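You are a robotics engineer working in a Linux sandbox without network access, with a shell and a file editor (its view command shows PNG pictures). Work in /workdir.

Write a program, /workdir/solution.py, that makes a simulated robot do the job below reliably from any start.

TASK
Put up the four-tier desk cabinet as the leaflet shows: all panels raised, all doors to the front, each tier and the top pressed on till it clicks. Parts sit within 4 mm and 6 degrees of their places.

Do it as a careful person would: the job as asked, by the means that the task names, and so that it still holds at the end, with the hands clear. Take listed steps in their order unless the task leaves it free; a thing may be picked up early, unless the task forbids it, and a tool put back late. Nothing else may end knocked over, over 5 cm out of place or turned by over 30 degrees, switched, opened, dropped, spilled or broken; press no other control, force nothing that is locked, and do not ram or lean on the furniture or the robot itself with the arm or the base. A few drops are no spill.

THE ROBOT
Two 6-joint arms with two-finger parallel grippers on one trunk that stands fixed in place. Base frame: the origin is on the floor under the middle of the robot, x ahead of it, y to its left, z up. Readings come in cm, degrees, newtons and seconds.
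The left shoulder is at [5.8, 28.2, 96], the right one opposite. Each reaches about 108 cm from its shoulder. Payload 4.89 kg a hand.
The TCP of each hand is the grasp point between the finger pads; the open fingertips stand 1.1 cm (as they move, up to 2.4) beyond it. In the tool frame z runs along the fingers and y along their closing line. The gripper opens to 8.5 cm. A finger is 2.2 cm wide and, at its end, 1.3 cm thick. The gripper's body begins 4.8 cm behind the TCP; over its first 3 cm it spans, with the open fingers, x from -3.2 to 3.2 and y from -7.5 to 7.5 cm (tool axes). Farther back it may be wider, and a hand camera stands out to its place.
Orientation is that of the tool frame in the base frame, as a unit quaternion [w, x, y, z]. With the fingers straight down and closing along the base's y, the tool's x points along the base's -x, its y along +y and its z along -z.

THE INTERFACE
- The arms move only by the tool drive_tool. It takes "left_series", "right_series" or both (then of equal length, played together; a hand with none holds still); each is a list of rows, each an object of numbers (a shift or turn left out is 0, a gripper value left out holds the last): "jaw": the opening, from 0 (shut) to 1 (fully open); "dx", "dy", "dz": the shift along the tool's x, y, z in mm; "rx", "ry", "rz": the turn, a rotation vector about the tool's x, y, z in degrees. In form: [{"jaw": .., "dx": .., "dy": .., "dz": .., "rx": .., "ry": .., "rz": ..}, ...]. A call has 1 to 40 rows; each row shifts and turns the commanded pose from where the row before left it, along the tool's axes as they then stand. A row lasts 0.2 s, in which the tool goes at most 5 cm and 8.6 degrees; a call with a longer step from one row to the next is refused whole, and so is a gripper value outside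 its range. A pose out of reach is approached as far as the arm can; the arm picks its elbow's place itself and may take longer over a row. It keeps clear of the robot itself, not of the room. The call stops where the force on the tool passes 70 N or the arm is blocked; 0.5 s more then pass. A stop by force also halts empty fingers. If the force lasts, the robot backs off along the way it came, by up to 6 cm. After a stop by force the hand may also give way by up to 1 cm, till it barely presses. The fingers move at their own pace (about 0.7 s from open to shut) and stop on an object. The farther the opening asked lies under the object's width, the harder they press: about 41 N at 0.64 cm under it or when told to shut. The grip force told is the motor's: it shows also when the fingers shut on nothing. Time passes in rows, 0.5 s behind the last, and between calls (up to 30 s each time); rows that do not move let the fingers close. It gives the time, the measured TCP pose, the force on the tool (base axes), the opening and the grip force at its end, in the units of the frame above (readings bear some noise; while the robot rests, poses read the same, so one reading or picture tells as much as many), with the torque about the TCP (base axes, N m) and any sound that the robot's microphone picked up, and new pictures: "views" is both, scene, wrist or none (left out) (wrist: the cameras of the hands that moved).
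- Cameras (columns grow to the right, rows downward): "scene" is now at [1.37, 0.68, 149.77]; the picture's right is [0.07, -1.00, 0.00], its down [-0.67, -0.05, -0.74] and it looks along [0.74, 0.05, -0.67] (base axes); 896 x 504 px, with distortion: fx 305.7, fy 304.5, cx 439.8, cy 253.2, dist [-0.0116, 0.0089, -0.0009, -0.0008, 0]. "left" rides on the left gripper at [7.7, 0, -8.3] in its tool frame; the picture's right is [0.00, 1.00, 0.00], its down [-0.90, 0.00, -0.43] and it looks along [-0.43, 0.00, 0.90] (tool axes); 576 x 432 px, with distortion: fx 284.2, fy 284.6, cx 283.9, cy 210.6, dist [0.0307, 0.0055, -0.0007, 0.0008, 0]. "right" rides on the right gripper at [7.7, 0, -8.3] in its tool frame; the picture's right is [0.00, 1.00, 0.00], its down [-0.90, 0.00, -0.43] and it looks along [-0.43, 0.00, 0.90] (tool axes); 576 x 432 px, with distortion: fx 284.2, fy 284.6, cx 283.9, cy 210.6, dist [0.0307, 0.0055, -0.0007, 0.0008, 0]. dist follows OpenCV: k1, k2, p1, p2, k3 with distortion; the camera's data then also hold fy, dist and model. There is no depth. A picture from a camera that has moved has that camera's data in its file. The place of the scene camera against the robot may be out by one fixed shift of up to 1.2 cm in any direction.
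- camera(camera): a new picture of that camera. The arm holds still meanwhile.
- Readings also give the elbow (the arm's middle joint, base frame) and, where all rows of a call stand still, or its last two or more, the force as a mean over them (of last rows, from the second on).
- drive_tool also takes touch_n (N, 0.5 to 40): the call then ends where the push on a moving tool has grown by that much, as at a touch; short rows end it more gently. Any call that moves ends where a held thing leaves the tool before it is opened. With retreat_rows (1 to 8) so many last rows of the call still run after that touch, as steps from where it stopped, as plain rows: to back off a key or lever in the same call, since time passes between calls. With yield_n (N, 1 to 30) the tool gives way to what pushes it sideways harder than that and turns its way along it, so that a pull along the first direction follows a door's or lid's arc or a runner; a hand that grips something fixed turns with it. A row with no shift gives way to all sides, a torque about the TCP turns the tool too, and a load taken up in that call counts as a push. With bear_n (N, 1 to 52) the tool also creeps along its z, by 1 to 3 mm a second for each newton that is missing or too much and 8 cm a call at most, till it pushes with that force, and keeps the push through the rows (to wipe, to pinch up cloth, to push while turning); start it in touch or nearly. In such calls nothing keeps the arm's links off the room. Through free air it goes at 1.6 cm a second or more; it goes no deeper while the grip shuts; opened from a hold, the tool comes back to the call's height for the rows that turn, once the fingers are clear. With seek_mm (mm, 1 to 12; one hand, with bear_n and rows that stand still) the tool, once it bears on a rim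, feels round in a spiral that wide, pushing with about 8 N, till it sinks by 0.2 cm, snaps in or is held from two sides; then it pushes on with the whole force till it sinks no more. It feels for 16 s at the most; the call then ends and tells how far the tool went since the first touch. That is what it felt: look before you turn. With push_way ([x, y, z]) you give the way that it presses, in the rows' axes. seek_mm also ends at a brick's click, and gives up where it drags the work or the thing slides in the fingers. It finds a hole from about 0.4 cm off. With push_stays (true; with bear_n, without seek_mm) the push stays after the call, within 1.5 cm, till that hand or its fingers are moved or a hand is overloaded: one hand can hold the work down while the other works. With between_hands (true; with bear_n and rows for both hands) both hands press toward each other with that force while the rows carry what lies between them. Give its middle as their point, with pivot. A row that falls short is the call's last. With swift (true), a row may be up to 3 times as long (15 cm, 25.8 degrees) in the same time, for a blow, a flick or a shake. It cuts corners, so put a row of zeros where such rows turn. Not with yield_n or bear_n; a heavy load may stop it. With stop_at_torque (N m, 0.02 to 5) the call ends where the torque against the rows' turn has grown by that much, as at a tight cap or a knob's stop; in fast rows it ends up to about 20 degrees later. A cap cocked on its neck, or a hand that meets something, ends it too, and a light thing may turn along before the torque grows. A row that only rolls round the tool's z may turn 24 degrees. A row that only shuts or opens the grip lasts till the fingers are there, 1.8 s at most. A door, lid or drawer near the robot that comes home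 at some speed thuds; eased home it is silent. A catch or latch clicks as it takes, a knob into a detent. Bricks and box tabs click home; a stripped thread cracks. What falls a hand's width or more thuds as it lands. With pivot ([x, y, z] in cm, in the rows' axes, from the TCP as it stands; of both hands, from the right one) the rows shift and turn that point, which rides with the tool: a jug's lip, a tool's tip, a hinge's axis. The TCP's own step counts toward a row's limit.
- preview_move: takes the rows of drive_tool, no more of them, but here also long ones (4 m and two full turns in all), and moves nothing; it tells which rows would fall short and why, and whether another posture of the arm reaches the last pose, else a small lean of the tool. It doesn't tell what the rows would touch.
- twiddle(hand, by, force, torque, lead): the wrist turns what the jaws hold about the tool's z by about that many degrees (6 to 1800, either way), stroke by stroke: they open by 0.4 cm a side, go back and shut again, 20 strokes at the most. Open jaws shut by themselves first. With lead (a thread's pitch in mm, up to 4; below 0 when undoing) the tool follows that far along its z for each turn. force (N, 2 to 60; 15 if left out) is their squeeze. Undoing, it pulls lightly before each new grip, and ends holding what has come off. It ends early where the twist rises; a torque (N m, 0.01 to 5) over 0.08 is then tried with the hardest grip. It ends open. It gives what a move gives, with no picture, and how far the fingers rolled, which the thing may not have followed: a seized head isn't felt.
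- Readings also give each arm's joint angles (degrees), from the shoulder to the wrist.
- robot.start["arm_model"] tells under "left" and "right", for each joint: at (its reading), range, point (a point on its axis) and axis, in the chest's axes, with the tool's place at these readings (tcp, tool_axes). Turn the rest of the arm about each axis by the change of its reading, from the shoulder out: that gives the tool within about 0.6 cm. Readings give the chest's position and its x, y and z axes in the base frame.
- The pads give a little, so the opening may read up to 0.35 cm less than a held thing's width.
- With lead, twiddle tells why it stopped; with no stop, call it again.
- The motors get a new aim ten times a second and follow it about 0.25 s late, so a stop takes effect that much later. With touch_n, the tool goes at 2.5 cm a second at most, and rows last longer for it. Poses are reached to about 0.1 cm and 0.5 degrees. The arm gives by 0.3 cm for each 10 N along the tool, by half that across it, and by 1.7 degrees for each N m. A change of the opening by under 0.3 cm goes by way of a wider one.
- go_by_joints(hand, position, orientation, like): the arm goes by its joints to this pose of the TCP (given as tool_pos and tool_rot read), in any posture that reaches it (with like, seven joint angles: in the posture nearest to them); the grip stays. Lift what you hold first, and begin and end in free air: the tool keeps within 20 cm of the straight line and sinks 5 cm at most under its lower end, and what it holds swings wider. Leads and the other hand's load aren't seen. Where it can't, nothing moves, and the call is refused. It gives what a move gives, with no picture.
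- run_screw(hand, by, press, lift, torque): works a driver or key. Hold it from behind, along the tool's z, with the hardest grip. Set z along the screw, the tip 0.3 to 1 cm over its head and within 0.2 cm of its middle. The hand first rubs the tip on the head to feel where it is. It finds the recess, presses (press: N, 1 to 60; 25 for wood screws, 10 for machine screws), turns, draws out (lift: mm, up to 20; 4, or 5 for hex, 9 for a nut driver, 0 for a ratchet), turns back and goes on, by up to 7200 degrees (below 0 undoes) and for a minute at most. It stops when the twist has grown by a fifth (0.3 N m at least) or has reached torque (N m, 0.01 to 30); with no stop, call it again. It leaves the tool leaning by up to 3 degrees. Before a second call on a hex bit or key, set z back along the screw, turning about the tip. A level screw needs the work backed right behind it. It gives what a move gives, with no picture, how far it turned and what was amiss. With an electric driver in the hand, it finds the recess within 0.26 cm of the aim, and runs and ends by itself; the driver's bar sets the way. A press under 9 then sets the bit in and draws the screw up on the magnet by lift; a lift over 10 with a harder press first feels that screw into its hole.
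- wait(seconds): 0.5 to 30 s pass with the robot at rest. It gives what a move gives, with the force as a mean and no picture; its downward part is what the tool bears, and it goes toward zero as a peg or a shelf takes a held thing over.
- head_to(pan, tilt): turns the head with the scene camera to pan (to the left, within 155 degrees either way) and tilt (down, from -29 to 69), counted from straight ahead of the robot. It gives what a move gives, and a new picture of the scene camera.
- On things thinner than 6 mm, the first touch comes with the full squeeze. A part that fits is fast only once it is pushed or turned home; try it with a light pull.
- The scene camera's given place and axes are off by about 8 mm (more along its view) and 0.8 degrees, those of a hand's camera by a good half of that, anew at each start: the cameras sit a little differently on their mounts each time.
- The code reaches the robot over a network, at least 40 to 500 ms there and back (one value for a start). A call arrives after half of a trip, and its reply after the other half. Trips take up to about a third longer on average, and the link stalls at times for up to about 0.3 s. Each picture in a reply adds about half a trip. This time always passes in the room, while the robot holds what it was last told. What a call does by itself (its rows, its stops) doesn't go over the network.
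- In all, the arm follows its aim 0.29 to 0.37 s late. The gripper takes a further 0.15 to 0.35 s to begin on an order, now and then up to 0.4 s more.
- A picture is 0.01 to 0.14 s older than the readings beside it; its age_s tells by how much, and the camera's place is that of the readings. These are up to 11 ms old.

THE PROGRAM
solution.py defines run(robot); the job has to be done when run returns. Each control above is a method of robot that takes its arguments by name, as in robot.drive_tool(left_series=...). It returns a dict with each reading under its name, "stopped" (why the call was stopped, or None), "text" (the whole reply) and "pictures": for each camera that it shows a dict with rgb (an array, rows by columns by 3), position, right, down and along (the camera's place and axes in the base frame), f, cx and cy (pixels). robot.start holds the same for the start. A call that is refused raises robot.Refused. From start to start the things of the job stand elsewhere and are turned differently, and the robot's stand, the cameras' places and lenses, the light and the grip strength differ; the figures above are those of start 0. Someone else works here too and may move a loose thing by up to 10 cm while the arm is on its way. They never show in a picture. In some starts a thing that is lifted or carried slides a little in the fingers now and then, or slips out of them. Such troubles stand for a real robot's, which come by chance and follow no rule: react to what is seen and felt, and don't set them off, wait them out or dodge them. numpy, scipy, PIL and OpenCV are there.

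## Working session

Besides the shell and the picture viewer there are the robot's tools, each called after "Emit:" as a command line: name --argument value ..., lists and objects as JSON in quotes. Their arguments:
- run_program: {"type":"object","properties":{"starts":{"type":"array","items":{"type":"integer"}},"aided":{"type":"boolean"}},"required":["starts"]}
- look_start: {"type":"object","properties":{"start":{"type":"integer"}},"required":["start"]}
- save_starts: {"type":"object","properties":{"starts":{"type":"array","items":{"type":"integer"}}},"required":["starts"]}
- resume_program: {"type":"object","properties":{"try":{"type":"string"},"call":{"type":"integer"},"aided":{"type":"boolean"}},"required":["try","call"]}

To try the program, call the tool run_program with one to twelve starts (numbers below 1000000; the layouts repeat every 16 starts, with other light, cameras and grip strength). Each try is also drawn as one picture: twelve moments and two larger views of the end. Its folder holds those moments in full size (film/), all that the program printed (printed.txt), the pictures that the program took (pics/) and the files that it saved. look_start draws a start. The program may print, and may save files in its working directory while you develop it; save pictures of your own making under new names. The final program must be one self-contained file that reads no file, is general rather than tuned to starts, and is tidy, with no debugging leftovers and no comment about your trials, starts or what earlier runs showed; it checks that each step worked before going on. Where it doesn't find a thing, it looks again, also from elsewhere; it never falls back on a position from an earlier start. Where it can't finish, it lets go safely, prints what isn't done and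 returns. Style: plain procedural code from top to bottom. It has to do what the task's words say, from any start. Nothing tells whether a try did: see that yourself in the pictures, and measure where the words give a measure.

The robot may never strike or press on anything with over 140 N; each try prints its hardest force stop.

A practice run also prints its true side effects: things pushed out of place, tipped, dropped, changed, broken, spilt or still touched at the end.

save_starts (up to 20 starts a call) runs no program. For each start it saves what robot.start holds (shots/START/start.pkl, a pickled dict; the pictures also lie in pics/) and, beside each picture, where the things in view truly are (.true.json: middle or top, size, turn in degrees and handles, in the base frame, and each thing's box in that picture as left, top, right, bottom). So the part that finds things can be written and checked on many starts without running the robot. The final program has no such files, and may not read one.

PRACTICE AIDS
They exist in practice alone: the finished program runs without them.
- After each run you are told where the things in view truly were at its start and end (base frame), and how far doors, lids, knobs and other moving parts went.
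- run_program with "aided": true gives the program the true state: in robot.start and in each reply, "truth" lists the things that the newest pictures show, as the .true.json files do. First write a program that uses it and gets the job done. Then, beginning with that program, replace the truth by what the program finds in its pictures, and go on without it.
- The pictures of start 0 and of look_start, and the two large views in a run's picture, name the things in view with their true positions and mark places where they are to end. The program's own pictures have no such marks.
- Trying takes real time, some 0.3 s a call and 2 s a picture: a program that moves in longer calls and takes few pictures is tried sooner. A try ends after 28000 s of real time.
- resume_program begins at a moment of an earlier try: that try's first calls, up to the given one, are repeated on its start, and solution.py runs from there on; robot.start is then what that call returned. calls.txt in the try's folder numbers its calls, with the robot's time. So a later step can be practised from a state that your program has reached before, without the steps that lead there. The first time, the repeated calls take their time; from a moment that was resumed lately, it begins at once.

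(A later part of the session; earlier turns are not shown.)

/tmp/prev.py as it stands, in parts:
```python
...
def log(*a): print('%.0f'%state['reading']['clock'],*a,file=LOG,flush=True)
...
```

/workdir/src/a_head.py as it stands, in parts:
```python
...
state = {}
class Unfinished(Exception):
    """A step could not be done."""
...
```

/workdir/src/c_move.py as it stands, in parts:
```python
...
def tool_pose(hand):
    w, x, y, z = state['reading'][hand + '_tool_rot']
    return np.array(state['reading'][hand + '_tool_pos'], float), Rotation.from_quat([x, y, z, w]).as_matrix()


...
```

Emit:
run_program --starts '[70003,70004,70005,70006,70007,70008,70010,70011,70013,70015]' --aided false

```text
start 70003: the program ran to its end; ended at 1038 s after 434 calls; force stops 0; side effects: none; picture: runs/034_start70003/film.png
truly, at the start (base frame, cm): white desk tier middle [81.8, -4.5, 75.2], turned -90.0 degrees; blue desk tier middle [77.6, 17.4, 75.2], turned -90.0 degrees; green desk tier middle [77.7, -28.3, 75.2], turned -85.0 degrees; pink desk tier middle [96.0, 23.2, 75.2], turned -87.0 degrees; desk cabinet top middle [97.5, -32.1, 75.3], turned -100.0 degrees; blue desk tier left door middle [73.9, 21.4, 75.3], turned to -0.0 degrees (shut 0.0, open 95.0); blue desk tier door frame middle [73.5, 17.3, 75.2], turned to -0.0 degrees (shut 0.0, open 90.0); blue desk tier left side panel middle [77.6, 23.6, 75.8], turned to -0.0 degrees (shut 0.0, open 90.0); blue desk tier right door middle [74.0, 13.3, 75.3], turned to -0.0 degrees (shut 0.0, open 95.0); blue desk tier right side panel middle [77.7, 11.1, 75.8], turned to -0.0 degrees (shut 0.0, open 90.0); blue desk tier back panel middle [81.5, 17.4, 75.2], turned to -0.0 degrees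 (shut 0.0, open 90.0); green desk tier left door middle [73.7, -24.6, 75.3], turned to -0.0 degrees (shut 0.0, open 95.0); green desk tier door frame middle [73.6, -28.7, 75.2], turned to -0.0 degrees (shut 0.0, open 90.0); green desk tier right door middle [74.4, -32.7, 75.3], turned to -0.0 degrees (shut 0.0, open 95.0); green desk tier left side panel middle [77.2, -22.1, 75.8], turned to -0.0 degrees (shut 0.0, open 90.0); green desk tier right side panel middle [78.2, -34.6, 75.8], turned to -0.0 degrees (shut 0.0, open 90.0)
truly, at the end (base frame, cm): white desk tier middle [79.4, -4.4, 75.2], turned -90.0 degrees; blue desk tier middle [79.4, -4.4, 82.8], turned -90.0 degrees; green desk tier middle [79.4, -4.4, 90.4], turned -90.0 degrees; pink desk tier middle [79.4, -4.4, 98.0], turned -90.0 degrees; pink desk tier right side panel middle [79.4, -13.9, 101.7], turned to 90.0 degrees (shut 0.0, open 90.0); pink desk tier right door middle [72.1, -8.5, 101.5], turned to 0.0 degrees (shut 0.0, open 95.0)
truly, parts that move: blue desk tier left door turns from 0 (shut) to 95 (open) degrees: -0 at the start, -0 to -0 on the way, 0 at the end; blue desk tier door frame turns from 0 (shut) to 90 (open) degrees: -0 at the start, -0 to 90 on the way, 90 at the end; blue desk tier left side panel turns from 0 (shut) to 90 (open) degrees: -0 at the start, -0 to 90 on the way, 90 at the end; blue desk tier right door turns from 0 (shut) to 95 (open) degrees: -0 at the start, -0 to -0 on the way, 0 at the end; blue desk tier right side panel turns from 0 (shut) to 90 (open) degrees: -0 at the start, -0 to 90 on the way, 90 at the end; blue desk tier back panel turns from 0 (shut) to 90 (open) degrees: -0 at the start, -0 to 90 on the way, 90 at the end; green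 desk tier left door turns from 0 (shut) to 95 (open) degrees: -0 at the start, -0 to -0 on the way, 0 at the end; green desk tier door frame turns from 0 (shut) to 90 (open) degrees: -0 at the start, -0 to 90 on the way, 90 at the end
The cabinet is up.

start 70004: the program ran to its end; ended at 943 s after 377 calls; force stops 0; side effects: none; picture: runs/034_start70004/film.png
truly, at the start (base frame, cm): white desk tier middle [74.4, -5.9, 75.2], turned -88.0 degrees; blue desk tier middle [71.0, 18.3, 75.2], turned -89.0 degrees; green desk tier middle [72.5, -29.9, 75.2], turned -88.0 degrees; pink desk tier middle [94.6, 13.5, 75.2], turned -85.0 degrees; desk cabinet top middle [95.9, -30.9, 75.3], turned -100.0 degrees; blue desk tier left side panel middle [70.9, 24.5, 75.8], turned to -0.0 degrees (shut 0.0, open 90.0); green desk tier door frame middle [68.4, -30.1, 75.2], turned to -0.0 degrees (shut 0.0, open 90.0); blue desk tier left door middle [67.2, 22.3, 75.3], turned to -0.0 degrees (shut 0.0, open 95.0); green desk tier left door middle [68.7, -26.0, 75.3], turned to -0.0 degrees (shut 0.0, open 95.0); green desk tier right door middle [68.9, -34.1, 75.3], turned to -0.0 degrees (shut 0.0, open 95.0); blue desk tier door frame middle [66.9, 18.2, 75.2], turned to -0.0 degrees (shut 0.0, open 90.0); blue desk tier back panel middle [74.8, 18.3, 75.2], turned to -0.0 degrees (shut 0.0, open 90.0); green desk tier left side panel middle [72.3, -23.7, 75.8], turned to -0.0 degrees (shut 0.0, open 90.0); green desk tier right side panel middle [72.7, -36.2, 75.8], turned to -0.0 degrees (shut 0.0, open 90.0); blue desk tier right door middle [67.3, 14.2, 75.3], turned to -0.0 degrees (shut 0.0, open 95.0); blue desk tier right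 side panel middle [71.1, 12.0, 75.8], turned to -0.0 degrees (shut 0.0, open 90.0)
truly, at the end (base frame, cm): white desk tier middle [73.0, -6.4, 75.2], turned -90.0 degrees; blue desk tier middle [73.0, -6.4, 82.8], turned -90.0 degrees; green desk tier middle [73.0, -6.4, 90.4], turned -90.0 degrees; pink desk tier middle [73.0, -6.4, 98.0], turned -90.0 degrees; desk cabinet top middle [73.0, -6.4, 105.7], turned -90.0 degrees; pink desk tier right side panel middle [73.0, -15.9, 101.7], turned to 90.0 degrees (shut 0.0, open 90.0); pink desk tier right door middle [65.7, -10.4, 101.5], turned to 0.0 degrees (shut 0.0, open 95.0); green desk tier right side panel middle [73.0, -15.9, 94.1], turned to 90.0 degrees (shut 0.0, open 90.0); green desk tier right door middle [65.7, -10.4, 93.9], turned to 0.0 degrees (shut 0.0, open 95.0); pink desk tier door frame middle [65.8, -6.4, 101.1], turned to 90.0 degrees (shut 0.0, open 90.0); blue desk tier right side panel middle [73.0, -15.9, 86.5], turned to 90.0 degrees (shut 0.0, open 90.0)
truly, parts that move: blue desk tier left side panel turns from 0 (shut) to 90 (open) degrees: -0 at the start, -0 to 90 on the way, 90 at the end; green desk tier door frame turns from 0 (shut) to 90 (open) degrees: -0 at the start, -0 to 90 on the way, 90 at the end; blue desk tier left door turns from 0 (shut) to 95 (open) degrees: -0 at the start, -0 to -0 on the way, 0 at the end; green desk tier left door turns from 0 (shut) to 95 (open) degrees: -0 at the start, -0 to -0 on the way, 0 at the end; green desk tier right door turns from 0 (shut) to 95 (open) degrees: -0 at the start, -0 to -0 on the way, 0 at the end; blue desk tier door frame turns from 0 (shut) to 90 (open) degrees: -0 at the start, -0 to 90 on the way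, 90 at the end; blue desk tier back panel turns from 0 (shut) to 90 (open) degrees: -0 at the start, -0 to 90 on the way, 90 at the end; green desk tier left side panel turns from 0 (shut) to 90 (open) degrees: -0 at the start, -0 to 90 on the way, 90 at the end
The cabinet is up.

start 70005: the program ran to its end; ended at 860 s after 392 calls; force stops 0; side effects: none; picture: runs/034_start70005/film.png
truly, at the start (base frame, cm): white desk tier middle [78.1, 0.2, 75.2], turned -84.0 degrees; blue desk tier middle [77.9, 23.9, 75.2], turned -85.0 degrees; green desk tier middle [77.2, -24.8, 75.2], turned -87.0 degrees; pink desk tier middle [100.3, 21.5, 75.2], turned -85.0 degrees; desk cabinet top middle [99.7, -17.0, 75.3], turned -91.0 degrees; blue desk tier left side panel middle [77.4, 30.1, 75.8], turned to -0.0 degrees (shut 0.0, open 90.0); blue desk tier left door middle [73.9, 27.6, 75.3], turned to -0.0 degrees (shut 0.0, open 95.0); blue desk tier door frame middle [73.8, 23.5, 75.2], turned to -0.0 degrees (shut 0.0, open 90.0); blue desk tier back panel middle [81.7, 24.2, 75.2], turned to -0.0 degrees (shut 0.0, open 90.0); blue desk tier right door middle [74.6, 19.5, 75.3], turned to -0.0 degrees (shut 0.0, open 95.0); green desk tier door frame middle [73.1, -25.0, 75.2], turned to -0.0 degrees (shut 0.0, open 90.0); green desk tier left door middle [73.3, -21.0, 75.3], turned to -0.0 degrees (shut 0.0, open 95.0); green desk tier right door middle [73.7, -29.0, 75.3], turned to -0.0 degrees (shut 0.0, open 95.0); green desk tier left side panel middle [76.9, -18.6, 75.8], turned to -0.0 degrees (shut 0.0, open 90.0); blue desk tier right side panel middle [78.5, 17.7, 75.8], turned to -0.0 degrees (shut 0.0, open 90.0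); green desk tier right side panel middle [77.5, -31.1, 75.8], turned to -0.0 degrees (shut 0.0, open 90.0)
truly, at the end (base frame, cm): white desk tier middle [78.0, 0.1, 75.2], turned -90.0 degrees; blue desk tier middle [78.0, 0.1, 82.8], turned -90.0 degrees; green desk tier middle [78.0, 0.1, 90.4], turned -90.0 degrees; pink desk tier middle [78.0, 0.1, 98.0], turned -90.0 degrees; desk cabinet top middle [78.0, 0.1, 105.7], turned -90.0 degrees
truly, parts that move: blue desk tier left side panel turns from 0 (shut) to 90 (open) degrees: -0 at the start, -0 to 90 on the way, 90 at the end; blue desk tier left door turns from 0 (shut) to 95 (open) degrees: -0 at the start, -0 to -0 on the way, 0 at the end; blue desk tier door frame turns from 0 (shut) to 90 (open) degrees: -0 at the start, -0 to 90 on the way, 90 at the end; blue desk tier back panel turns from 0 (shut) to 90 (open) degrees: -0 at the start, -0 to 90 on the way, 90 at the end; blue desk tier right door turns from 0 (shut) to 95 (open) degrees: -0 at the start, -0 to -0 on the way, 0 at the end; green desk tier door frame turns from 0 (shut) to 90 (open) degrees: -0 at the start, -0 to 90 on the way, 90 at the end; green desk tier left door turns from 0 (shut) to 95 (open) degrees: -0 at the start, -0 to -0 on the way, 0 at the end; green desk tier right door turns from 0 (shut) to 95 (open) degrees: -0 at the start, -0 to -0 on the way, 0 at the end
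The cabinet is up.

start 70006: the program ran to its end; ended at 929 s after 389 calls; force stops 0; side effects: none; picture: runs/034_start70006/film.png
truly, at the start (base frame, cm): white desk tier middle [76.4, 0.8, 75.2], turned -86.0 degrees; blue desk tier middle [72.6, 25.3, 75.2], turned -83.0 degrees; green desk tier middle [72.7, -22.8, 75.2], turned -83.0 degrees; pink desk tier middle [91.4, 24.1, 75.2], turned -92.0 degrees; desk cabinet top middle [92.1, -22.1, 75.3], turned -86.0 degrees; blue desk tier door frame middle [68.5, 24.8, 75.2], turned to -0.0 degrees (shut 0.0, open 90.0); green desk tier left door middle [68.6, -19.2, 75.3], turned to -0.0 degrees (shut 0.0, open 95.0); blue desk tier right door middle [69.4, 20.8, 75.3], turned to -0.0 degrees (shut 0.0, open 95.0); blue desk tier left door middle [68.4, 28.8, 75.3], turned to -0.0 degrees (shut 0.0, open 95.0); green desk tier door frame middle [68.6, -23.3, 75.2], turned to -0.0 degrees (shut 0.0, open 90.0); green desk tier left side panel middle [72.0, -16.6, 75.8], turned to -0.0 degrees (shut 0.0, open 90.0); blue desk tier right side panel middle [73.3, 19.1, 75.8], turned to -0.0 degrees (shut 0.0, open 90.0); blue desk tier left side panel middle [71.9, 31.5, 75.8], turned to -0.0 degrees (shut 0.0, open 90.0); green desk tier right door middle [69.5, -27.2, 75.3], turned to -0.0 degrees (shut 0.0, open 95.0); blue desk tier back panel middle [76.4, 25.7, 75.2], turned to -0.0 degrees (shut 0.0, open 90.0); green desk tier right side panel middle [73.5, -29.0, 75.8], turned to -0.0 degrees (shut 0.0, open 90.0)
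truly, at the end (base frame, cm): white desk tier middle [74.2, 0.9, 75.2], turned -90.0 degrees; blue desk tier middle [74.2, 0.9, 82.8], turned -90.0 degrees; green desk tier middle [74.2, 0.9, 90.4], turned -90.0 degrees; pink desk tier middle [74.2, 0.9, 98.0], turned -90.0 degrees; desk cabinet top middle [74.2, 0.9, 105.7], turned -90.0 degrees; pink desk tier left side panel middle [74.2, 10.4, 101.7], turned to 90.0 degrees (shut 0.0, open 90.0); pink desk tier right side panel middle [74.1, -8.5, 101.7], turned to 90.0 degrees (shut 0.0, open 90.0); pink desk tier left door middle [66.9, 5.0, 101.5], turned to 0.0 degrees (shut 0.0, open 95.0); green desk tier left side panel middle [74.2, 10.4, 94.1], turned to 90.0 degrees (shut 0.0, open 90.0)
truly, parts that move: blue desk tier door frame turns from 0 (shut) to 90 (open) degrees: -0 at the start, -0 to 90 on the way, 90 at the end; green desk tier left door turns from 0 (shut) to 95 (open) degrees: -0 at the start, -0 to -0 on the way, 0 at the end; blue desk tier right door turns from 0 (shut) to 95 (open) degrees: -0 at the start, -0 to -0 on the way, 0 at the end; blue desk tier left door turns from 0 (shut) to 95 (open) degrees: -0 at the start, -0 to -0 on the way, 0 at the end; green desk tier door frame turns from 0 (shut) to 90 (open) degrees: -0 at the start, -0 to 90 on the way, 90 at the end; green desk tier left side panel turns from 0 (shut) to 90 (open) degrees: -0 at the start, -0 to 90 on the way, 90 at the end; blue desk tier right side panel turns from 0 (shut) to 90 (open) degrees: -0 at the start, -0 to 90 on the way, 90 at the end; blue desk tier left side panel turns from 0 (shut) to 90 (open) degrees: -0 at the start, -0 to 90 on the way, 90 at the end
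The cabinet is up.

start 70007: the program ran to its end; ended at 840 s after 389 calls; force stops 0; side effects: none; picture: runs/034_start70007/film.png
truly, at the start (base frame, cm): white desk tier middle [77.6, -10.2, 75.2], turned -85.0 degrees; blue desk tier middle [73.4, 13.4, 75.2], turned -86.0 degrees; green desk tier middle [71.7, -34.0, 75.2], turned -88.0 degrees; pink desk tier middle [93.5, 14.1, 75.2], turned -95.0 degrees; desk cabinet top middle [92.3, -32.6, 75.3], turned -3.0 degrees; blue desk tier left door middle [69.4, 17.1, 75.3], turned to -0.0 degrees (shut 0.0, open 95.0); blue desk tier door frame middle [69.3, 13.1, 75.2], turned to -0.0 degrees (shut 0.0, open 90.0); blue desk tier right door middle [70.0, 9.1, 75.3], turned to -0.0 degrees (shut 0.0, open 95.0); blue desk tier left side panel middle [72.9, 19.6, 75.8], turned to -0.0 degrees (shut 0.0, open 90.0); blue desk tier right side panel middle [73.9, 7.2, 75.8], turned to -0.0 degrees (shut 0.0, open 90.0); green desk tier left door middle [67.8, -30.1, 75.3], turned to -0.0 degrees (shut 0.0, open 95.0); green desk tier door frame middle [67.6, -34.1, 75.2], turned to -0.0 degrees (shut 0.0, open 90.0); blue desk tier back panel middle [77.2, 13.7, 75.2], turned to -0.0 degrees (shut 0.0, open 90.0); green desk tier left side panel middle [71.5, -27.7, 75.8], turned to -0.0 degrees (shut 0.0, open 90.0); green desk tier right door middle [68.1, -38.1, 75.3], turned to -0.0 degrees (shut 0.0, open 95.0); green desk tier right side panel middle [71.9, -40.2, 75.8], turned to -0.0 degrees (shut 0.0, open 90.0)
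truly, at the end (base frame, cm): white desk tier middle [75.1, -10.1, 75.2], turned -90.0 degrees; blue desk tier middle [75.1, -10.1, 82.8], turned -90.0 degrees; green desk tier middle [75.1, -10.1, 90.4], turned -89.0 degrees; pink desk tier middle [75.1, -10.1, 98.0], turned -89.0 degrees; desk cabinet top middle [75.1, -10.1, 105.7], turned -89.0 degrees; pink desk tier right side panel middle [75.3, -19.5, 101.7], turned to 90.0 degrees (shut 0.0, open 90.0); pink desk tier right door middle [67.9, -14.2, 101.5], turned to 0.0 degrees (shut 0.0, open 95.0); green desk tier right side panel middle [75.2, -19.5, 94.1], turned to 90.0 degrees (shut 0.0, open 90.0); green desk tier right door middle [67.9, -14.2, 93.9], turned to -0.0 degrees (shut 0.0, open 95.0); pink desk tier door frame middle [67.9, -10.1, 101.1], turned to 90.0 degrees (shut 0.0, open 90.0); blue desk tier right side panel middle [75.2, -19.5, 86.5], turned to 90.0 degrees (shut 0.0, open 90.0); green desk tier door frame middle [67.9, -10.1, 93.5], turned to 90.0 degrees (shut 0.0, open 90.0); blue desk tier right door middle [67.9, -14.1, 86.3], turned to 0.0 degrees (shut 0.0, open 95.0); pink desk tier left door middle [67.8, -6.1, 101.5], turned to 0.0 degrees (shut 0.0, open 95.0)
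truly, parts that move: blue desk tier left door turns from 0 (shut) to 95 (open) degrees: -0 at the start, -0 to -0 on the way, 0 at the end; blue desk tier door frame turns from 0 (shut) to 90 (open) degrees: -0 at the start, -0 to 90 on the way, 90 at the end; blue desk tier right door turns from 0 (shut) to 95 (open) degrees: -0 at the start, -0 to -0 on the way, 0 at the end; blue desk tier left side panel turns from 0 (shut) to 90 (open) degrees: -0 at the start, -0 to 90 on the way, 90 at the end; blue desk tier right side panel turns from 0 (shut) to 90 (open) degrees: -0 at the start, -0 to 90 on the way, 90 at the end; green desk tier left door turns from 0 (shut) to 95 (open) degrees: -0 at the start, -0 to -0 on the way, -0 at the end; green desk tier door frame turns from 0 (shut) to 90 (open) degrees: -0 at the start, -0 to 90 on the way, 90 at the end; blue desk tier back panel turns from 0 (shut) to 90 (open) degrees: -0 at the start, -0 to 90 on the way, 90 at the end
The cabinet is up.

start 70008: the program ran to its end; ended at 841 s after 387 calls; force stops 0; side effects: none; picture: runs/034_start70008/film.png
truly, at the start (base frame, cm): white desk tier middle [76.8, -3.7, 75.2], turned -95.0 degrees; blue desk tier middle [77.6, 21.2, 75.2], turned -90.0 degrees; green desk tier middle [77.6, -26.8, 75.2], turned -92.0 degrees; pink desk tier middle [96.3, 18.0, 75.2], turned -89.0 degrees; desk cabinet top middle [95.7, -25.4, 75.3], turned -90.0 degrees; green desk tier door frame middle [73.5, -26.6, 75.2], turned to -0.0 degrees (shut 0.0, open 90.0); green desk tier left door middle [74.1, -22.6, 75.3], turned to -0.0 degrees (shut 0.0, open 95.0); green desk tier right door middle [73.8, -30.7, 75.3], turned to -0.0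 degrees (shut 0.0, open 95.0); green desk tier left side panel middle [77.8, -20.5, 75.8], turned to -0.0 degrees (shut 0.0, open 90.0); green desk tier right side panel middle [77.5, -33.0, 75.8], turned to -0.0 degrees (shut 0.0, open 90.0); white desk tier right side panel middle [76.2, -9.9, 75.8], turned to -0.0 degrees (shut 0.0, open 90.0); green desk tier back panel middle [81.5, -26.9, 75.2], turned to -0.0 degrees (shut 0.0, open 90.0); white desk tier right door middle [72.7, -7.4, 75.3], turned to -0.0 degrees (shut 0.0, open 95.0); blue desk tier door frame middle [73.5, 21.2, 75.2], turned to -0.0 degrees (shut 0.0, open 90.0); blue desk tier right door middle [73.8, 17.2, 75.3], turned to -0.0 degrees (shut 0.0, open 95.0); blue desk tier left door middle [73.9, 25.3, 75.3], turned to -0.0 degrees (shut 0.0, open 95.0)
truly, at the end (base frame, cm): white desk tier middle [76.7, -3.8, 75.2], turned -90.0 degrees; blue desk tier middle [76.7, -3.8, 82.8], turned -90.0 degrees; green desk tier middle [76.7, -3.8, 90.4], turned -90.0 degrees; pink desk tier middle [76.7, -3.8, 98.0], turned -90.0 degrees; desk cabinet top middle [76.7, -3.8, 105.7], turned -90.0 degrees; pink desk tier right side panel middle [76.7, -13.3, 101.7], turned to 90.0 degrees (shut 0.0, open 90.0); pink desk tier right door middle [69.4, -7.9, 101.5], turned to 0.0 degrees (shut 0.0, open 95.0); green desk tier right side panel middle [76.7, -13.3, 94.1], turned to 90.0 degrees (shut 0.0, open 90.0); green desk tier right door middle [69.4, -7.8, 93.9], turned to 0.0 degrees (shut 0.0, open 95.0)
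truly, parts that move: green desk tier door frame turns from 0 (shut) to 90 (open) degrees: -0 at the start, -0 to 90 on the way, 90 at the end; green desk tier left door turns from 0 (shut) to 95 (open) degrees: -0 at the start, -0 to -0 on the way, 0 at the end; green desk tier right door turns from 0 (shut) to 95 (open) degrees: -0 at the start, -0 to -0 on the way, 0 at the end; green desk tier left side panel turns from 0 (shut) to 90 (open) degrees: -0 at the start, -0 to 90 on the way, 90 at the end; green desk tier right side panel turns from 0 (shut) to 90 (open) degrees: -0 at the start, -0 to 90 on the way, 90 at the end; white desk tier right side panel turns from 0 (shut) to 90 (open) degrees: -0 at the start, -0 to 90 on the way, 90 at the end; green desk tier back panel turns from 0 (shut) to 90 (open) degrees: -0 at the start, -0 to 90 on the way, 90 at the end; white desk tier right door turns from 0 (shut) to 95 (open) degrees: -0 at the start, -0 to -0 on the way, 0 at the end
The cabinet is up.

start 70010: the program ran to its end; ended at 834 s after 383 calls; force stops 0; side effects: none; picture: runs/034_start70010/film.png
truly, at the start (base frame, cm): white desk tier middle [78.5, -0.7, 75.2], turned -95.0 degrees; blue desk tier middle [73.6, 25.5, 75.2], turned -94.0 degrees; green desk tier middle [73.1, -23.6, 75.2], turned -86.0 degrees; pink desk tier middle [92.6, 24.7, 75.2], turned -95.0 degrees; desk cabinet top middle [91.3, -23.3, 75.3], turned -89.0 degrees; green desk tier right door middle [69.7, -27.9, 75.3], turned to -0.0 degrees (shut 0.0, open 95.0); green desk tier door frame middle [69.0, -23.9, 75.2], turned to -0.0 degrees (shut 0.0, open 90.0); green desk tier right side panel middle [73.5, -29.8, 75.8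], turned to -0.0 degrees (shut 0.0, open 90.0); green desk tier left door middle [69.1, -19.8, 75.3], turned to -0.0 degrees (shut 0.0, open 95.0); green desk tier left side panel middle [72.7, -17.4, 75.8], turned to -0.0 degrees (shut 0.0, open 90.0); green desk tier back panel middle [76.9, -23.3, 75.2], turned to -0.0 degrees (shut 0.0, open 90.0); blue desk tier left door middle [70.2, 29.7, 75.3], turned to -0.0 degrees (shut 0.0, open 95.0); blue desk tier door frame middle [69.5, 25.8, 75.2], turned to -0.0 degrees (shut 0.0, open 90.0); blue desk tier left side panel middle [74.0, 31.7, 75.8], turned to -0.0 degrees (shut 0.0, open 90.0); blue desk tier right door middle [69.6, 21.7, 75.3], turned to -0.0 degrees (shut 0.0, open 95.0); blue desk tier right side panel middle [73.1, 19.2, 75.8], turned to -0.0 degrees (shut 0.0, open 90.0)
truly, at the end (base frame, cm): white desk tier middle [76.1, -0.5, 75.2], turned -90.0 degrees; blue desk tier middle [76.1, -0.5, 82.8], turned -90.0 degrees; green desk tier middle [76.1, -0.5, 90.4], turned -90.0 degrees; pink desk tier middle [76.1, -0.5, 98.0], turned -90.0 degrees; desk cabinet top middle [76.1, -0.5, 105.7], turned -90.0 degrees; pink desk tier right side panel middle [76.2, -10.0, 101.7], turned to 90.0 degrees (shut 0.0, open 90.0)
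truly, parts that move: green desk tier right door turns from 0 (shut) to 95 (open) degrees: -0 at the start, -0 to -0 on the way, 0 at the end; green desk tier door frame turns from 0 (shut) to 90 (open) degrees: -0 at the start, -0 to 90 on the way, 90 at the end; green desk tier right side panel turns from 0 (shut) to 90 (open) degrees: -0 at the start, -0 to 90 on the way, 90 at the end; green desk tier left door turns from 0 (shut) to 95 (open) degrees: -0 at the start, -0 to -0 on the way, 0 at the end; green desk tier left side panel turns from 0 (shut) to 90 (open) degrees: -0 at the start, -0 to 90 on the way, 90 at the end; green desk tier back panel turns from 0 (shut) to 90 (open) degrees: -0 at the start, -0 to 90 on the way, 90 at the end; blue desk tier left door turns from 0 (shut) to 95 (open) degrees: -0 at the start, -0 to -0 on the way, 0 at the end; blue desk tier door frame turns from 0 (shut) to 90 (open) degrees: -0 at the start, -0 to 90 on the way, 90 at the end
The cabinet is up.

start 70011: the program ran to its end; ended at 868 s after 375 calls; force stops 0; side effects: none; picture: runs/034_start70011/film.png
truly, at the start (base frame, cm): white desk tier middle [78.5, -5.9, 75.2], turned -95.0 degrees; blue desk tier middle [72.2, 18.5, 75.2], turned -82.0 degrees; green desk tier middle [73.0, -29.8, 75.2], turned -85.0 degrees; pink desk tier middle [92.0, 19.3, 75.2], turned -91.0 degrees; desk cabinet top middle [91.4, -29.7, 75.3], turned -89.0 degrees; blue desk tier left door middle [68.0, 22.0, 75.3], turned to -0.0 degrees (shut 0.0, open 95.0); blue desk tier left side panel middle [71.4, 24.7, 75.8], turned to -0.0 degrees (shut 0.0, open 90.0); green desk tier left door middle [69.0, -26.1, 75.3], turned to -0.0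 degrees (shut 0.0, open 95.0); blue desk tier door frame middle [68.2, 17.9, 75.2], turned to -0.0 degrees (shut 0.0, open 90.0); green desk tier door frame middle [68.9, -30.1, 75.2], turned to -0.0 degrees (shut 0.0, open 90.0); green desk tier left side panel middle [72.5, -23.5, 75.8], turned to -0.0 degrees (shut 0.0, open 90.0); blue desk tier right door middle [69.1, 14.0, 75.3], turned to -0.0 degrees (shut 0.0, open 95.0); green desk tier right door middle [69.7, -34.1, 75.3], turned to -0.0 degrees (shut 0.0, open 95.0); blue desk tier back panel middle [76.0, 19.0, 75.2], turned to -0.0 degrees (shut 0.0, open 90.0); blue desk tier right side panel middle [73.1, 12.3, 75.8], turned to -0.0 degrees (shut 0.0, open 90.0); green desk tier right side panel middle [73.5, -36.0, 75.8], turned to -0.0 degrees (shut 0.0, open 90.0)
truly, at the end (base frame, cm): white desk tier middle [76.5, -6.3, 75.2], turned -90.0 degrees; blue desk tier middle [76.5, -6.3, 82.8], turned -90.0 degrees; green desk tier middle [76.5, -6.3, 90.4], turned -90.0 degrees; pink desk tier middle [76.5, -6.3, 98.0], turned -90.0 degrees; pink desk tier right side panel middle [76.6, -15.8, 101.7], turned to 90.0 degrees (shut 0.0, open 90.0); pink desk tier right door middle [69.2, -10.4, 101.5], turned to 0.0 degrees (shut 0.0, open 95.0); green desk tier right side panel middle [76.5, -15.8, 94.1], turned to 90.0 degrees (shut 0.0, open 90.0); green desk tier right door middle [69.2, -10.4, 93.9], turned to 0.0 degrees (shut 0.0, open 95.0); pink desk tier door frame middle [69.3, -6.3, 101.1], turned to 90.0 degrees (shut 0.0, open 90.0)
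truly, parts that move: blue desk tier left door turns from 0 (shut) to 95 (open) degrees: -0 at the start, -0 to -0 on the way, 0 at the end; blue desk tier left side panel turns from 0 (shut) to 90 (open) degrees: -0 at the start, -0 to 90 on the way, 90 at the end; green desk tier left door turns from 0 (shut) to 95 (open) degrees: -0 at the start, -0 to -0 on the way, 0 at the end; blue desk tier door frame turns from 0 (shut) to 90 (open) degrees: -0 at the start, -0 to 90 on the way, 90 at the end; green desk tier door frame turns from 0 (shut) to 90 (open) degrees: -0 at the start, -0 to 90 on the way, 90 at the end; green desk tier left side panel turns from 0 (shut) to 90 (open) degrees: -0 at the start, -0 to 90 on the way, 90 at the end; blue desk tier right door turns from 0 (shut) to 95 (open) degrees: -0 at the start, -0 to -0 on the way, 0 at the end; green desk tier right door turns from 0 (shut) to 95 (open) degrees: -0 at the start, -0 to -0 on the way, 0 at the end
The cabinet is up.

start 70013: the program ran to its end; ended at 46 s after 9 calls; force stops 0; side effects: none; picture: runs/034_start70013/film.png
truly, at the start (base frame, cm): white desk tier middle [78.0, 0.4, 75.2], turned -105.0 degrees; blue desk tier middle [71.3, 25.4, 75.2], turned -90.0 degrees; green desk tier middle [72.0, -23.7, 75.2], turned -95.0 degrees; pink desk tier middle [92.7, 27.4, 75.2], turned -111.0 degrees; desk cabinet top middle [92.2, -25.2, 75.3], turned -77.0 degrees; blue desk tier right door middle [67.6, 21.4, 75.3], turned to -0.0 degrees (shut 0.0, open 95.0); blue desk tier door frame middle [67.2, 25.4, 75.2], turned to -0.0 degrees (shut 0.0, open 90.0); blue desk tier right side panel middle [71.3, 19.2, 75.8], turned to -0.0 degrees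 (shut 0.0, open 90.0); blue desk tier left door middle [67.6, 29.5, 75.3], turned to -0.0 degrees (shut 0.0, open 95.0); blue desk tier left side panel middle [71.3, 31.7, 75.8], turned to -0.0 degrees (shut 0.0, open 90.0); blue desk tier back panel middle [75.1, 25.4, 75.2], turned to -0.0 degrees (shut 0.0, open 90.0); green desk tier left door middle [68.6, -19.4, 75.3], turned to -0.0 degrees (shut 0.0, open 95.0); green desk tier door frame middle [67.9, -23.4, 75.2], turned to -0.0 degrees (shut 0.0, open 90.0); green desk tier left side panel middle [72.5, -17.5, 75.8], turned to -0.0 degrees (shut 0.0, open 90.0); green desk tier right door middle [68.0, -27.4, 75.3], turned to -0.0 degrees (shut 0.0, open 95.0); green desk tier right side panel middle [71.5, -29.9, 75.8], turned to -0.0 degrees (shut 0.0, open 90.0)
truly, at the end (base frame, cm): white desk tier middle [78.0, 0.4, 75.2], turned -105.0 degrees; blue desk tier middle [71.3, 25.4, 75.2], turned -90.0 degrees; green desk tier middle [72.0, -23.7, 75.2], turned -95.0 degrees; pink desk tier middle [92.7, 27.4, 75.2], turned -111.0 degrees; desk cabinet top middle [92.2, -25.2, 75.3], turned -77.0 degrees; blue desk tier left door middle [67.6, 29.5, 75.3], turned to -0.0 degrees (shut 0.0, open 95.0); blue desk tier left side panel middle [71.3, 31.7, 75.8], turned to -0.0 degrees (shut 0.0, open 90.0); green desk tier right door middle [68.0, -27.4, 75.3], turned to -0.0 degrees (shut 0.0, open 95.0); green desk tier right side panel middle [71.5, -29.9, 75.8], turned to -0.0 degrees (shut 0.0, open 90.0); blue desk tier door frame middle [67.2, 25.4, 75.2], turned to -0.0 degrees (shut 0.0, open 90.0); green desk tier door frame middle [67.9, -23.4, 75.2], turned to -0.0 degrees (shut 0.0, open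 90.0)
truly, parts that move: blue desk tier right door turns from 0 (shut) to 95 (open) degrees: -0 at the start, -0 to -0 on the way, -0 at the end; blue desk tier door frame turns from 0 (shut) to 90 (open) degrees: -0 at the start, -0 to -0 on the way, -0 at the end; blue desk tier right side panel turns from 0 (shut) to 90 (open) degrees: -0 at the start, -0 to -0 on the way, -0 at the end; blue desk tier left door turns from 0 (shut) to 95 (open) degrees: -0 at the start, -0 to -0 on the way, -0 at the end; blue desk tier left side panel turns from 0 (shut) to 90 (open) degrees: -0 at the start, -0 to -0 on the way, -0 at the end; blue desk tier back panel turns from 0 (shut) to 90 (open) degrees: -0 at the start, -0 to -0 on the way, -0 at the end; green desk tier left door turns from 0 (shut) to 95 (open) degrees: -0 at the start, -0 to -0 on the way, -0 at the end; green desk tier door frame turns from 0 (shut) to 90 (open) degrees: -0 at the start, -0 to -0 on the way, -0 at the end
Not finished: the desk was not felt. Not yet on: blue, green, pink, top.

start 70015: the program ran to its end; ended at 937 s after 442 calls; force stops 0; side effects: none; picture: runs/034_start70015/film.png
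truly, at the start (base frame, cm): white desk tier middle [77.1, -1.1, 75.2], turned -86.0 degrees; blue desk tier middle [73.1, 23.8, 75.2], turned -85.0 degrees; green desk tier middle [70.9, -24.9, 75.2], turned -89.0 degrees; pink desk tier middle [92.6, 25.4, 75.2], turned -88.0 degrees; desk cabinet top middle [91.0, -28.2, 75.3], turned -102.0 degrees; green desk tier right door middle [67.3, -29.0, 75.3], turned to -0.0 degrees (shut 0.0, open 95.0); green desk tier door frame middle [66.8, -24.9, 75.2], turned to -0.0 degrees (shut 0.0, open 90.0); green desk tier right side panel middle [71.0, -31.1, 75.8], turned to -0.0 degrees (shut 0.0, open 90.0); green desk tier left door middle [67.2, -20.9, 75.3], turned to -0.0 degrees (shut 0.0, open 95.0); green desk tier left side panel middle [70.8, -18.6, 75.8], turned to -0.0 degrees (shut 0.0, open 90.0); green desk tier back panel middle [74.8, -24.8, 75.2], turned to -0.0 degrees (shut 0.0, open 90.0); blue desk tier left door middle [69.1, 27.5, 75.3], turned to -0.0 degrees (shut 0.0, open 95.0); blue desk tier door frame middle [69.0, 23.5, 75.2], turned to -0.0 degrees (shut 0.0, open 90.0); blue desk tier left side panel middle [72.6, 30.1, 75.8], turned to -0.0 degrees (shut 0.0, open 90.0); blue desk tier right door middle [69.8, 19.5, 75.3], turned to -0.0 degrees (shut 0.0, open 95.0); blue desk tier right side panel middle [73.7, 17.6, 75.8], turned to -0.0 degrees (shut 0.0, open 90.0)
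truly, at the end (base frame, cm): white desk tier middle [75.0, -1.2, 75.2], turned -90.0 degrees; blue desk tier middle [75.0, -1.2, 82.8], turned -90.0 degrees; green desk tier middle [75.0, -1.2, 90.4], turned -90.0 degrees; pink desk tier middle [75.0, -1.2, 98.0], turned -90.0 degrees; desk cabinet top middle [75.0, -1.2, 105.7], turned -90.0 degrees; pink desk tier right side panel middle [75.0, -10.6, 101.7], turned to 90.0 degrees (shut 0.0, open 90.0); pink desk tier right door middle [67.7, -5.2, 101.5], turned to -0.0 degrees (shut 0.0, open 95.0); pink desk tier left side panel middle [75.0, 8.3, 101.7], turned to 90.0 degrees (shut 0.0, open 90.0); green desk tier right side panel middle [75.0, -10.6, 94.1], turned to 90.0 degrees (shut 0.0, open 90.0)
truly, parts that move: green desk tier right door turns from 0 (shut) to 95 (open) degrees: -0 at the start, -0 to -0 on the way, 0 at the end; green desk tier door frame turns from 0 (shut) to 90 (open) degrees: -0 at the start, -0 to 90 on the way, 90 at the end; green desk tier right side panel turns from 0 (shut) to 90 (open) degrees: -0 at the start, -0 to 90 on the way, 90 at the end; green desk tier left door turns from 0 (shut) to 95 (open) degrees: -0 at the start, -0 to -0 on the way, 0 at the end; green desk tier left side panel turns from 0 (shut) to 90 (open) degrees: -0 at the start, -0 to 90 on the way, 90 at the end; green desk tier back panel turns from 0 (shut) to 90 (open) degrees: -0 at the start, -0 to 90 on the way, 90 at the end; blue desk tier left door turns from 0 (shut) to 95 (open) degrees: -0 at the start, -0 to -0 on the way, 0 at the end; blue desk tier door frame turns from 0 (shut) to 90 (open) degrees: -0 at the start, -0 to 90 on the way, 90 at the end
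The cabinet is up.
```

```bash
cd /workdir; cat runs/034_start70013/calls.txt; ls runs/034_start70013/pics; cat dev/hook.py; cat dev/build.sh; python - <<'E'
import glob
from PIL import Image
fs=sorted(glob.glob('runs/034_start70013/pics/*.png'))[-2:]+sorted(glob.glob('runs/034_start70003/pics/*.png'))[-1:]+sorted(glob.glob('runs/034_start70011/pics/*.png'))[-1:]
W=Image.new('RGB',(576*2,432*2))
for i,f in enumerate(fs): W.paste(Image.open(f).convert('RGB').rotate(180),(576*(i%2),432*(i//2)))
W.save('pics/m1.png')
E
```

```text
1 2.3 s drive_tool
2 4.2 s drive_tool
3 4.4 s camera
4 6.8 s drive_tool
5 9.3 s drive_tool
6 9.5 s camera
7 42.7 s drive_tool
8 44.0 s drive_tool
9 46.1 s drive_tool
000_left.json
000_left.png
000_right.json
000_right.png
000_scene.json
000_scene.png
003_left.json
003_left.png
007_right.json
007_right.png


# ---- development wrapper
import pickle
np.set_printoptions(precision=2, suppress=True, linewidth=200)
LOG=open('log.txt','w'); DEV={'n':0,'truth':{}}
def log(*a): print('%.0f'%state['reading']['clock'],*a,file=LOG,flush=True)
def tname(n): return 'desk cabinet top' if n=='top' else n+' desk tier'
def true_frame(T,n):
    t=T.get(tname(n))
    if t is None: return None
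    c=np.array(t['centre'][:2]); yaw=t['yaw']+90
    p=[T.get(tname(n)+' '+k) for k in ('left side panel','right side panel')]
    if all(p):
        d=np.array(p[0]['pivot'])-p[1]['pivot']; y2=np.degrees(np.arctan2(-d[0],d[1])); yaw=np.clip(y2,yaw-.5,yaw+.5)
        c=(c+np.array(p[0]['pivot'][:2])+p[1]['pivot'][:2])/3
    return level(*c,t['centre'][2]-(1.3 if n=='top' else 1.2),yaw)
def true_angles(T,n):
    return {k:(T.get(tname(n)+' '+m) or {}).get('now',-1) for k,m in dict(left='left side panel',right='right side panel',back='back panel',front='door frame',ld='left door',rd='right door').items()}
def fs(f): return np.array([*f[0],yaw_of(f[1])])
class Spy:
    def __init__(s,r): s.r=r; s.start=r.start; s.Refused=r.Refused; s.calls=0
    def camera(s,camera):
        r=s.r.camera(camera=camera); s.calls+=1; DEV['truth']={t['name']:t for t in r.get('truth') or []}
        pic={k:v for k,v in r['pictures'][camera].items() if k!='rgb'}
        pickle.dump(dict(pic=pic,png=cv2.imencode('.png',r['pictures'][camera]['rgb'][:,:,::-1])[1],truth=r.get('truth') or [],hand=camera,state={k:v for k,v in state['reading'].items() if k not in('pictures','truth')},
            own={k:v for k,v in state.items() if k not in('robot','reading')}),open('%03d.pkl'%s.calls,'wb'))
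        for l in r['text'].split('\n'):
            if 'heard' in l: log('  cam',l)
        return r
    def drive_tool(s,**k):
        r=s.r.drive_tool(**k); s.calls+=1; h='left' if 'left_series' in k else 'right'
        extra=[l[:130] for l in r['text'].split('\n') if not l.startswith(('left_','right_','chest','head pan','clock','truth','left joints','right joints'))]
        log('   #%d'%s.calls,h[0],len(k[h+'_series']),{a:b for a,b in k.items() if a in('touch_n','bear_n')} or '',np.array(r[h+'_tool_pos']),'F',r[h+'_wrist_force'],'op',r[h+'_opening'],*extra)
        return r
def traced(f):
    def g(*a,**k):
        log(f.__name__,*[fs(x) if isinstance(x,(tuple,list)) else x for x in a if isinstance(x,(str,int,float,tuple,list))])
        r=f(*a,**k)
        if r is not None and not isinstance(r,dict): log(' ->',f.__name__,fs(r) if isinstance(r,tuple) else r)
        return r
    return g
for _n in 'survey calibrate raise_panel slide take seat press_home take_back put_on set_down bring_over stack check_cabinet unfold build_base'.split():
    if _n in globals(): globals()[_n]=traced(globals()[_n])
_recognise=recognise
def recognise(view,name,radius):
    frame=state['frames'][name]
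    fit,states,share=_recognise(view,name,radius)
    t=true_frame(DEV['truth'],name); ang=true_angles(DEV['truth'],name)
    log('SEE #%d'%state['robot'].calls,name,fs(fit),'%.2f'%share,''.join({True:'U',False:'f',None:'?'}[v] for v in states.values()),
        *(['err',fs(fit)-fs(t),[round(a) for a in ang.values()]] if t else []))
    if CHEAT and t and name!='top' and max(ang.values())>5:
        return (np.append(t[0][:2],frame[0][2]),t[1]),{p:True if ang[p]>87 else False if ang[p]<5 else None for p in PANELS},1.0
    return fit,states,share
_see_held=see_held
def see_held(hand,name,expected):
    seen,share=_see_held(hand,name,expected)
    d=relative(expected,seen); t=DEV['truth'].get(tname(name)) or {}
    log('HELD #%d'%state['robot'].calls,name,'%.2f'%share,d[0],Rotation.from_matrix(d[1]).as_rotvec(degrees=True),'expected',fs(placed(tool_pose(hand),expected)),'true',t.get('centre'),t.get('yaw'),t.get('tilt'))
    return seen,share
FAULTS={}; DEV['carry']=0
_carry=carry
def carry(hand,grip,stops):
    DEV['carry']+=1; f=FAULTS.get(DEV['carry'])
    if f is None: return _carry(hand,grip,stops)
    path=[s for a,b in zip([held_frame(hand,grip)]+stops,stops) for s in between(a,b,1.,2.)]
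    path=path[:max(1,int(round(f*len(path))))]
    drive(hand,[placed(s,grip) for s in path[2::3]+path[-1:]]); log('DROP at',fs(held_frame(hand,grip)))
    set_fingers(hand,min(OPEN,opening_of(hand)+0.35)); send(hand,[{}]*3)
    if DEV.get('up'): drive(hand,[raised_by(tool_pose(hand),1.)])
    set_fingers(hand,0)
    if DEV.get('go_on'): drive(hand,[placed(stops[-1],grip)])
    return holding(hand)
_run=run
def run(robot):
    state['reading']=robot.start
    _run(Spy(robot)); log('END',state['clicks'],state['desk'],state.get('front'),state.get('ends'),state['mount'])
cd /workdir
cat src/a_head.py src/b_see.py src/c_move.py src/d_job.py > solution.py
if [ "$1" != "" ]; then cat dev/hook.py >> solution.py; echo "CHEAT=$1" >> solution.py; fi
python -m py_compile solution.py
```

View /workdir/pics/m1.png

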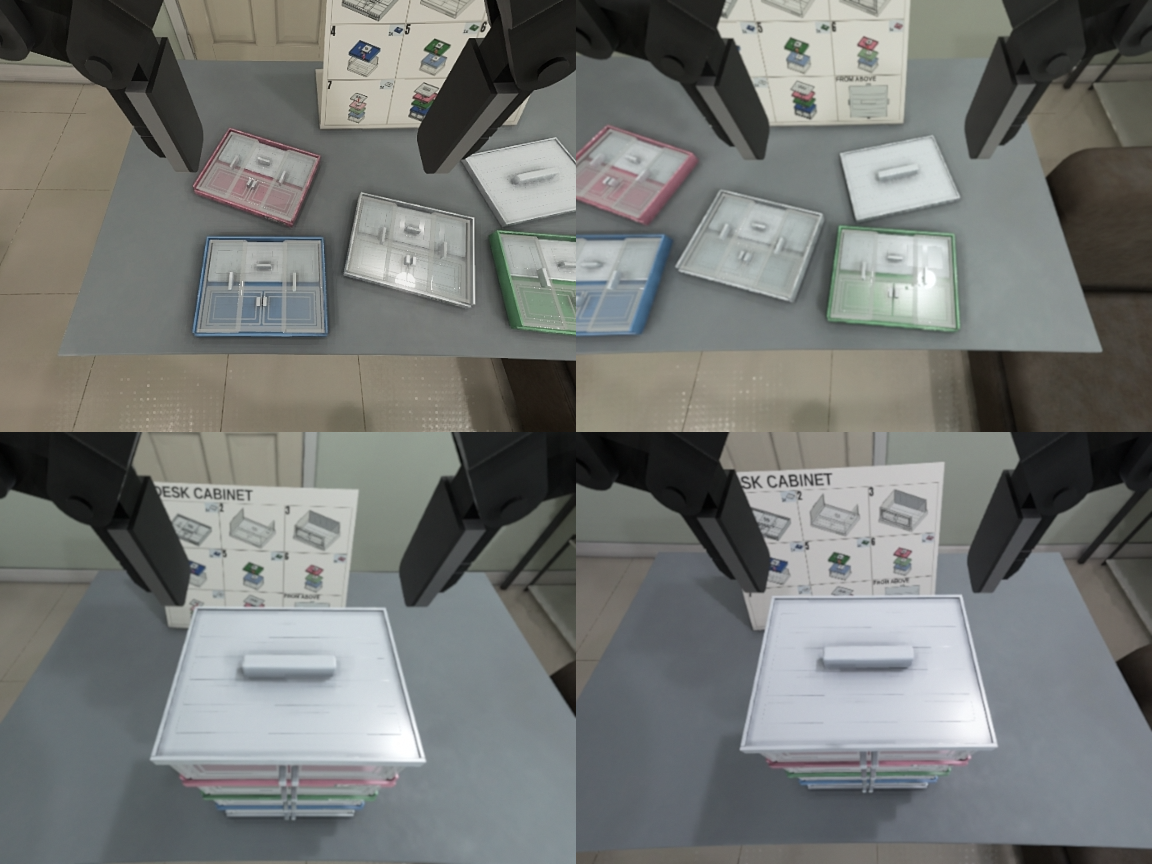

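```bash
cd /workdir; cat src/a_head.py src/b_see.py src/c_move.py src/d_job.py > solution.py; cat >> solution.py <<'E'

np.set_printoptions(precision=2, suppress=True)
_drive = drive
def drive(hand, poses, opening=None, **k):
    start = tool_pose(hand)[0]
    ok = _drive(hand, poses, opening, **k)
    e = tool_pose(hand)[0] - poses[-1][0]
    line = '%s way %s ok %d stop %s err %s F %s' % (hand[0], poses[-1][0] - start, ok, state['reading']['stopped'], e, state['reading'][hand + '_wrist_force'])
    if not k and np.linalg.norm(e) > 0.35:
        state['reading'] = state['robot'].wait(seconds=0.5)
        line += ' after wait %s' % (tool_pose(hand)[0] - poses[-1][0])
    print(line)
    return ok
def build_base():
    raise Unfinished('probe')
E
python -m py_compile solution.py
```

```text
(no output)
```

Emit:
resume_program --try "034_start70013" --call 1

```text
start 70013: the program ran to its end; ended at 50 s after 11 calls; force stops 0; side effects: none; picture: runs/035_start70013/film.png
truly, at the start (base frame, cm): white desk tier middle [78.0, 0.4, 75.2], turned -105.0 degrees; blue desk tier middle [71.3, 25.4, 75.2], turned -90.0 degrees; green desk tier middle [72.0, -23.7, 75.2], turned -95.0 degrees; pink desk tier middle [92.7, 27.4, 75.2], turned -111.0 degrees; desk cabinet top middle [92.2, -25.2, 75.3], turned -77.0 degrees; blue desk tier right door middle [67.6, 21.4, 75.3], turned to -0.0 degrees (shut 0.0, open 95.0); blue desk tier door frame middle [67.2, 25.4, 75.2], turned to -0.0 degrees (shut 0.0, open 90.0); blue desk tier right side panel middle [71.3, 19.2, 75.8], turned to -0.0 degrees (shut 0.0, open 90.0); blue desk tier left door middle [67.6, 29.5, 75.3], turned to -0.0 degrees (shut 0.0, open 95.0); blue desk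 tier left side panel middle [71.3, 31.7, 75.8], turned to -0.0 degrees (shut 0.0, open 90.0); blue desk tier back panel middle [75.1, 25.4, 75.2], turned to -0.0 degrees (shut 0.0, open 90.0); green desk tier left door middle [68.6, -19.4, 75.3], turned to -0.0 degrees (shut 0.0, open 95.0); green desk tier door frame middle [67.9, -23.4, 75.2], turned to -0.0 degrees (shut 0.0, open 90.0); green desk tier left side panel middle [72.5, -17.5, 75.8], turned to -0.0 degrees (shut 0.0, open 90.0); green desk tier right door middle [68.0, -27.4, 75.3], turned to -0.0 degrees (shut 0.0, open 95.0); green desk tier right side panel middle [71.5, -29.9, 75.8], turned to -0.0 degrees (shut 0.0, open 90.0)
truly, at the end (base frame, cm): white desk tier middle [78.0, 0.4, 75.2], turned -105.0 degrees; blue desk tier middle [71.3, 25.4, 75.2], turned -90.0 degrees; green desk tier middle [72.0, -23.7, 75.2], turned -95.0 degrees; pink desk tier middle [92.7, 27.4, 75.2], turned -111.0 degrees; desk cabinet top middle [92.2, -25.2, 75.3], turned -77.0 degrees; blue desk tier left door middle [67.6, 29.5, 75.3], turned to -0.0 degrees (shut 0.0, open 95.0); blue desk tier left side panel middle [71.3, 31.7, 75.8], turned to -0.0 degrees (shut 0.0, open 90.0); green desk tier right door middle [68.0, -27.4, 75.3], turned to -0.0 degrees (shut 0.0, open 95.0); green desk tier right side panel middle [71.5, -29.9, 75.8], turned to -0.0 degrees (shut 0.0, open 90.0); blue desk tier door frame middle [67.2, 25.4, 75.2], turned to -0.0 degrees (shut 0.0, open 90.0); green desk tier door frame middle [67.9, -23.4, 75.2], turned to -0.0 degrees (shut 0.0, open 90.0)
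truly, parts that move: blue desk tier right door turns from 0 (shut) to 95 (open) degrees: -0 at the start, -0 to -0 on the way, -0 at the end; blue desk tier door frame turns from 0 (shut) to 90 (open) degrees: -0 at the start, -0 to -0 on the way, -0 at the end; blue desk tier right side panel turns from 0 (shut) to 90 (open) degrees: -0 at the start, -0 to -0 on the way, -0 at the end; blue desk tier left door turns from 0 (shut) to 95 (open) degrees: -0 at the start, -0 to -0 on the way, -0 at the end; blue desk tier left side panel turns from 0 (shut) to 90 (open) degrees: -0 at the start, -0 to -0 on the way, -0 at the end; blue desk tier back panel turns from 0 (shut) to 90 (open) degrees: -0 at the start, -0 to -0 on the way, -0 at the end; green desk tier left door turns from 0 (shut) to 95 (open) degrees: -0 at the start, -0 to -0 on the way, -0 at the end; green desk tier door frame turns from 0 (shut) to 90 (open) degrees: -0 at the start, -0 to -0 on the way, -0 at the end
l way [ 5.56 -1.63 14.77] ok 1 stop None err [-0.19  0.1   0.12] F [1.4, -0.6, -0.2]
l way [-15.51  25.9   -3.82] ok 1 stop None err [ 0.    0.17 -0.02] F [-1.0, -1.2, 0.0]
r way [15.51 26.07  3.72] ok 1 stop None err [ 0.36  0.39 -0.3 ] F [-1.2, -0.5, -0.1] after wait [ 0.38  0.37 -0.3 ]
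r way [ -1.5  -29.87 -29.  ] ok 0 stop None err [-0.94 -0.3   0.23] F [0.0, -0.2, 0.3] after wait [-0.94 -0.28  0.23]
r way [0. 0. 6.] ok 1 stop None err [ 0.27 -0.05 -0.23] F [0.6, 0.1, 0.1] after wait [ 0.29 -0.05 -0.21]
Not finished: the desk was not felt. Not yet on: blue, green, pink, top.
r way [-13.93   3.83  19.58] ok 1 stop None err [ 0.04  0.05 -0.02] F [-0.6, 0.9, 0.9]
```

```bash
cd /workdir; cp dev/solution_final.py solution.py; python - <<'E'
import glob,re,numpy as np
# lines of hooked logs in which a travel was followed by the 6 cm lift
print(len(glob.glob('runs/02[45]_*/log.txt')))
E
sed -n 1,22p runs/025_start29/log.txt | cut -c1-200
```

```text
16
0 survey
0    #1 r 5  [ 52.1  -45.91 110.13] F [-0.8, -1.1, -0.4] op 8.53
2    #2 l 5  [ 67.53  20.22 113.71] F [-0.1, -0.1, -0.4] op 8.51
4    #4 l 7  [ 52.1   45.85 110.23] F [0.2, 0.4, -0.1] op 8.51
6    #5 r 8  [ 67.75 -20.2  113.7 ] F [-0.8, 0.3, -0.8] op 8.53
8    #7 r 11  [ 65.78 -48.4   84.49] F [-0.9, -0.1, -0.3] op 0.01
39    #8 r 40 {'touch_n': 3} [ 66.24 -48.85  76.41] F [-0.3, 0.5, 0.0] op 0.01 stopped in row 30 (right hand): the force on the tool changed by as much as was asked; the commanded pose now lies on the
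46    #9 r 3  [ 66.43 -48.33  86.35] F [-0.1, -0.3, 1.4] op 0.01
47 calibrate left
47    #10 l 12  [70.51 29.24 93.34] F [0.5, 0.5, -0.1] op 8.51
50    #12 l 22  [70.68 22.11 93.72] F [-0.2, -0.5, -0.5] op 8.51
56    #14 r 7  [ 51.64 -45.86 109.68] F [-1.0, 0.2, 0.7] op 0.01
58    #15 l 12  [74.7   0.73 91.04] F [-0.2, 0.4, -0.6] op 8.51
61  -> calibrate True
61 calibrate right
61    #17 l 13  [ 52.17  45.79 109.9 ] F [0.1, 0.3, -0.3] op 8.51
66    #18 r 12  [ 70.45 -26.95  93.9 ] F [1.0, -0.5, -0.1] op 8.51
70    #20 r 22  [ 70.75 -19.59  93.42] F [-0.5, 0.3, -0.4] op 8.51
75    #22 r 12  [75.47  0.46 90.7 ] F [0.6, -1.1, -0.6] op 8.51
78  -> calibrate True
78 build_base
78    #24 r 13  [ 52.23 -46.44 110.03] F [-0.5, 0.2, -0.5] op 8.51
```

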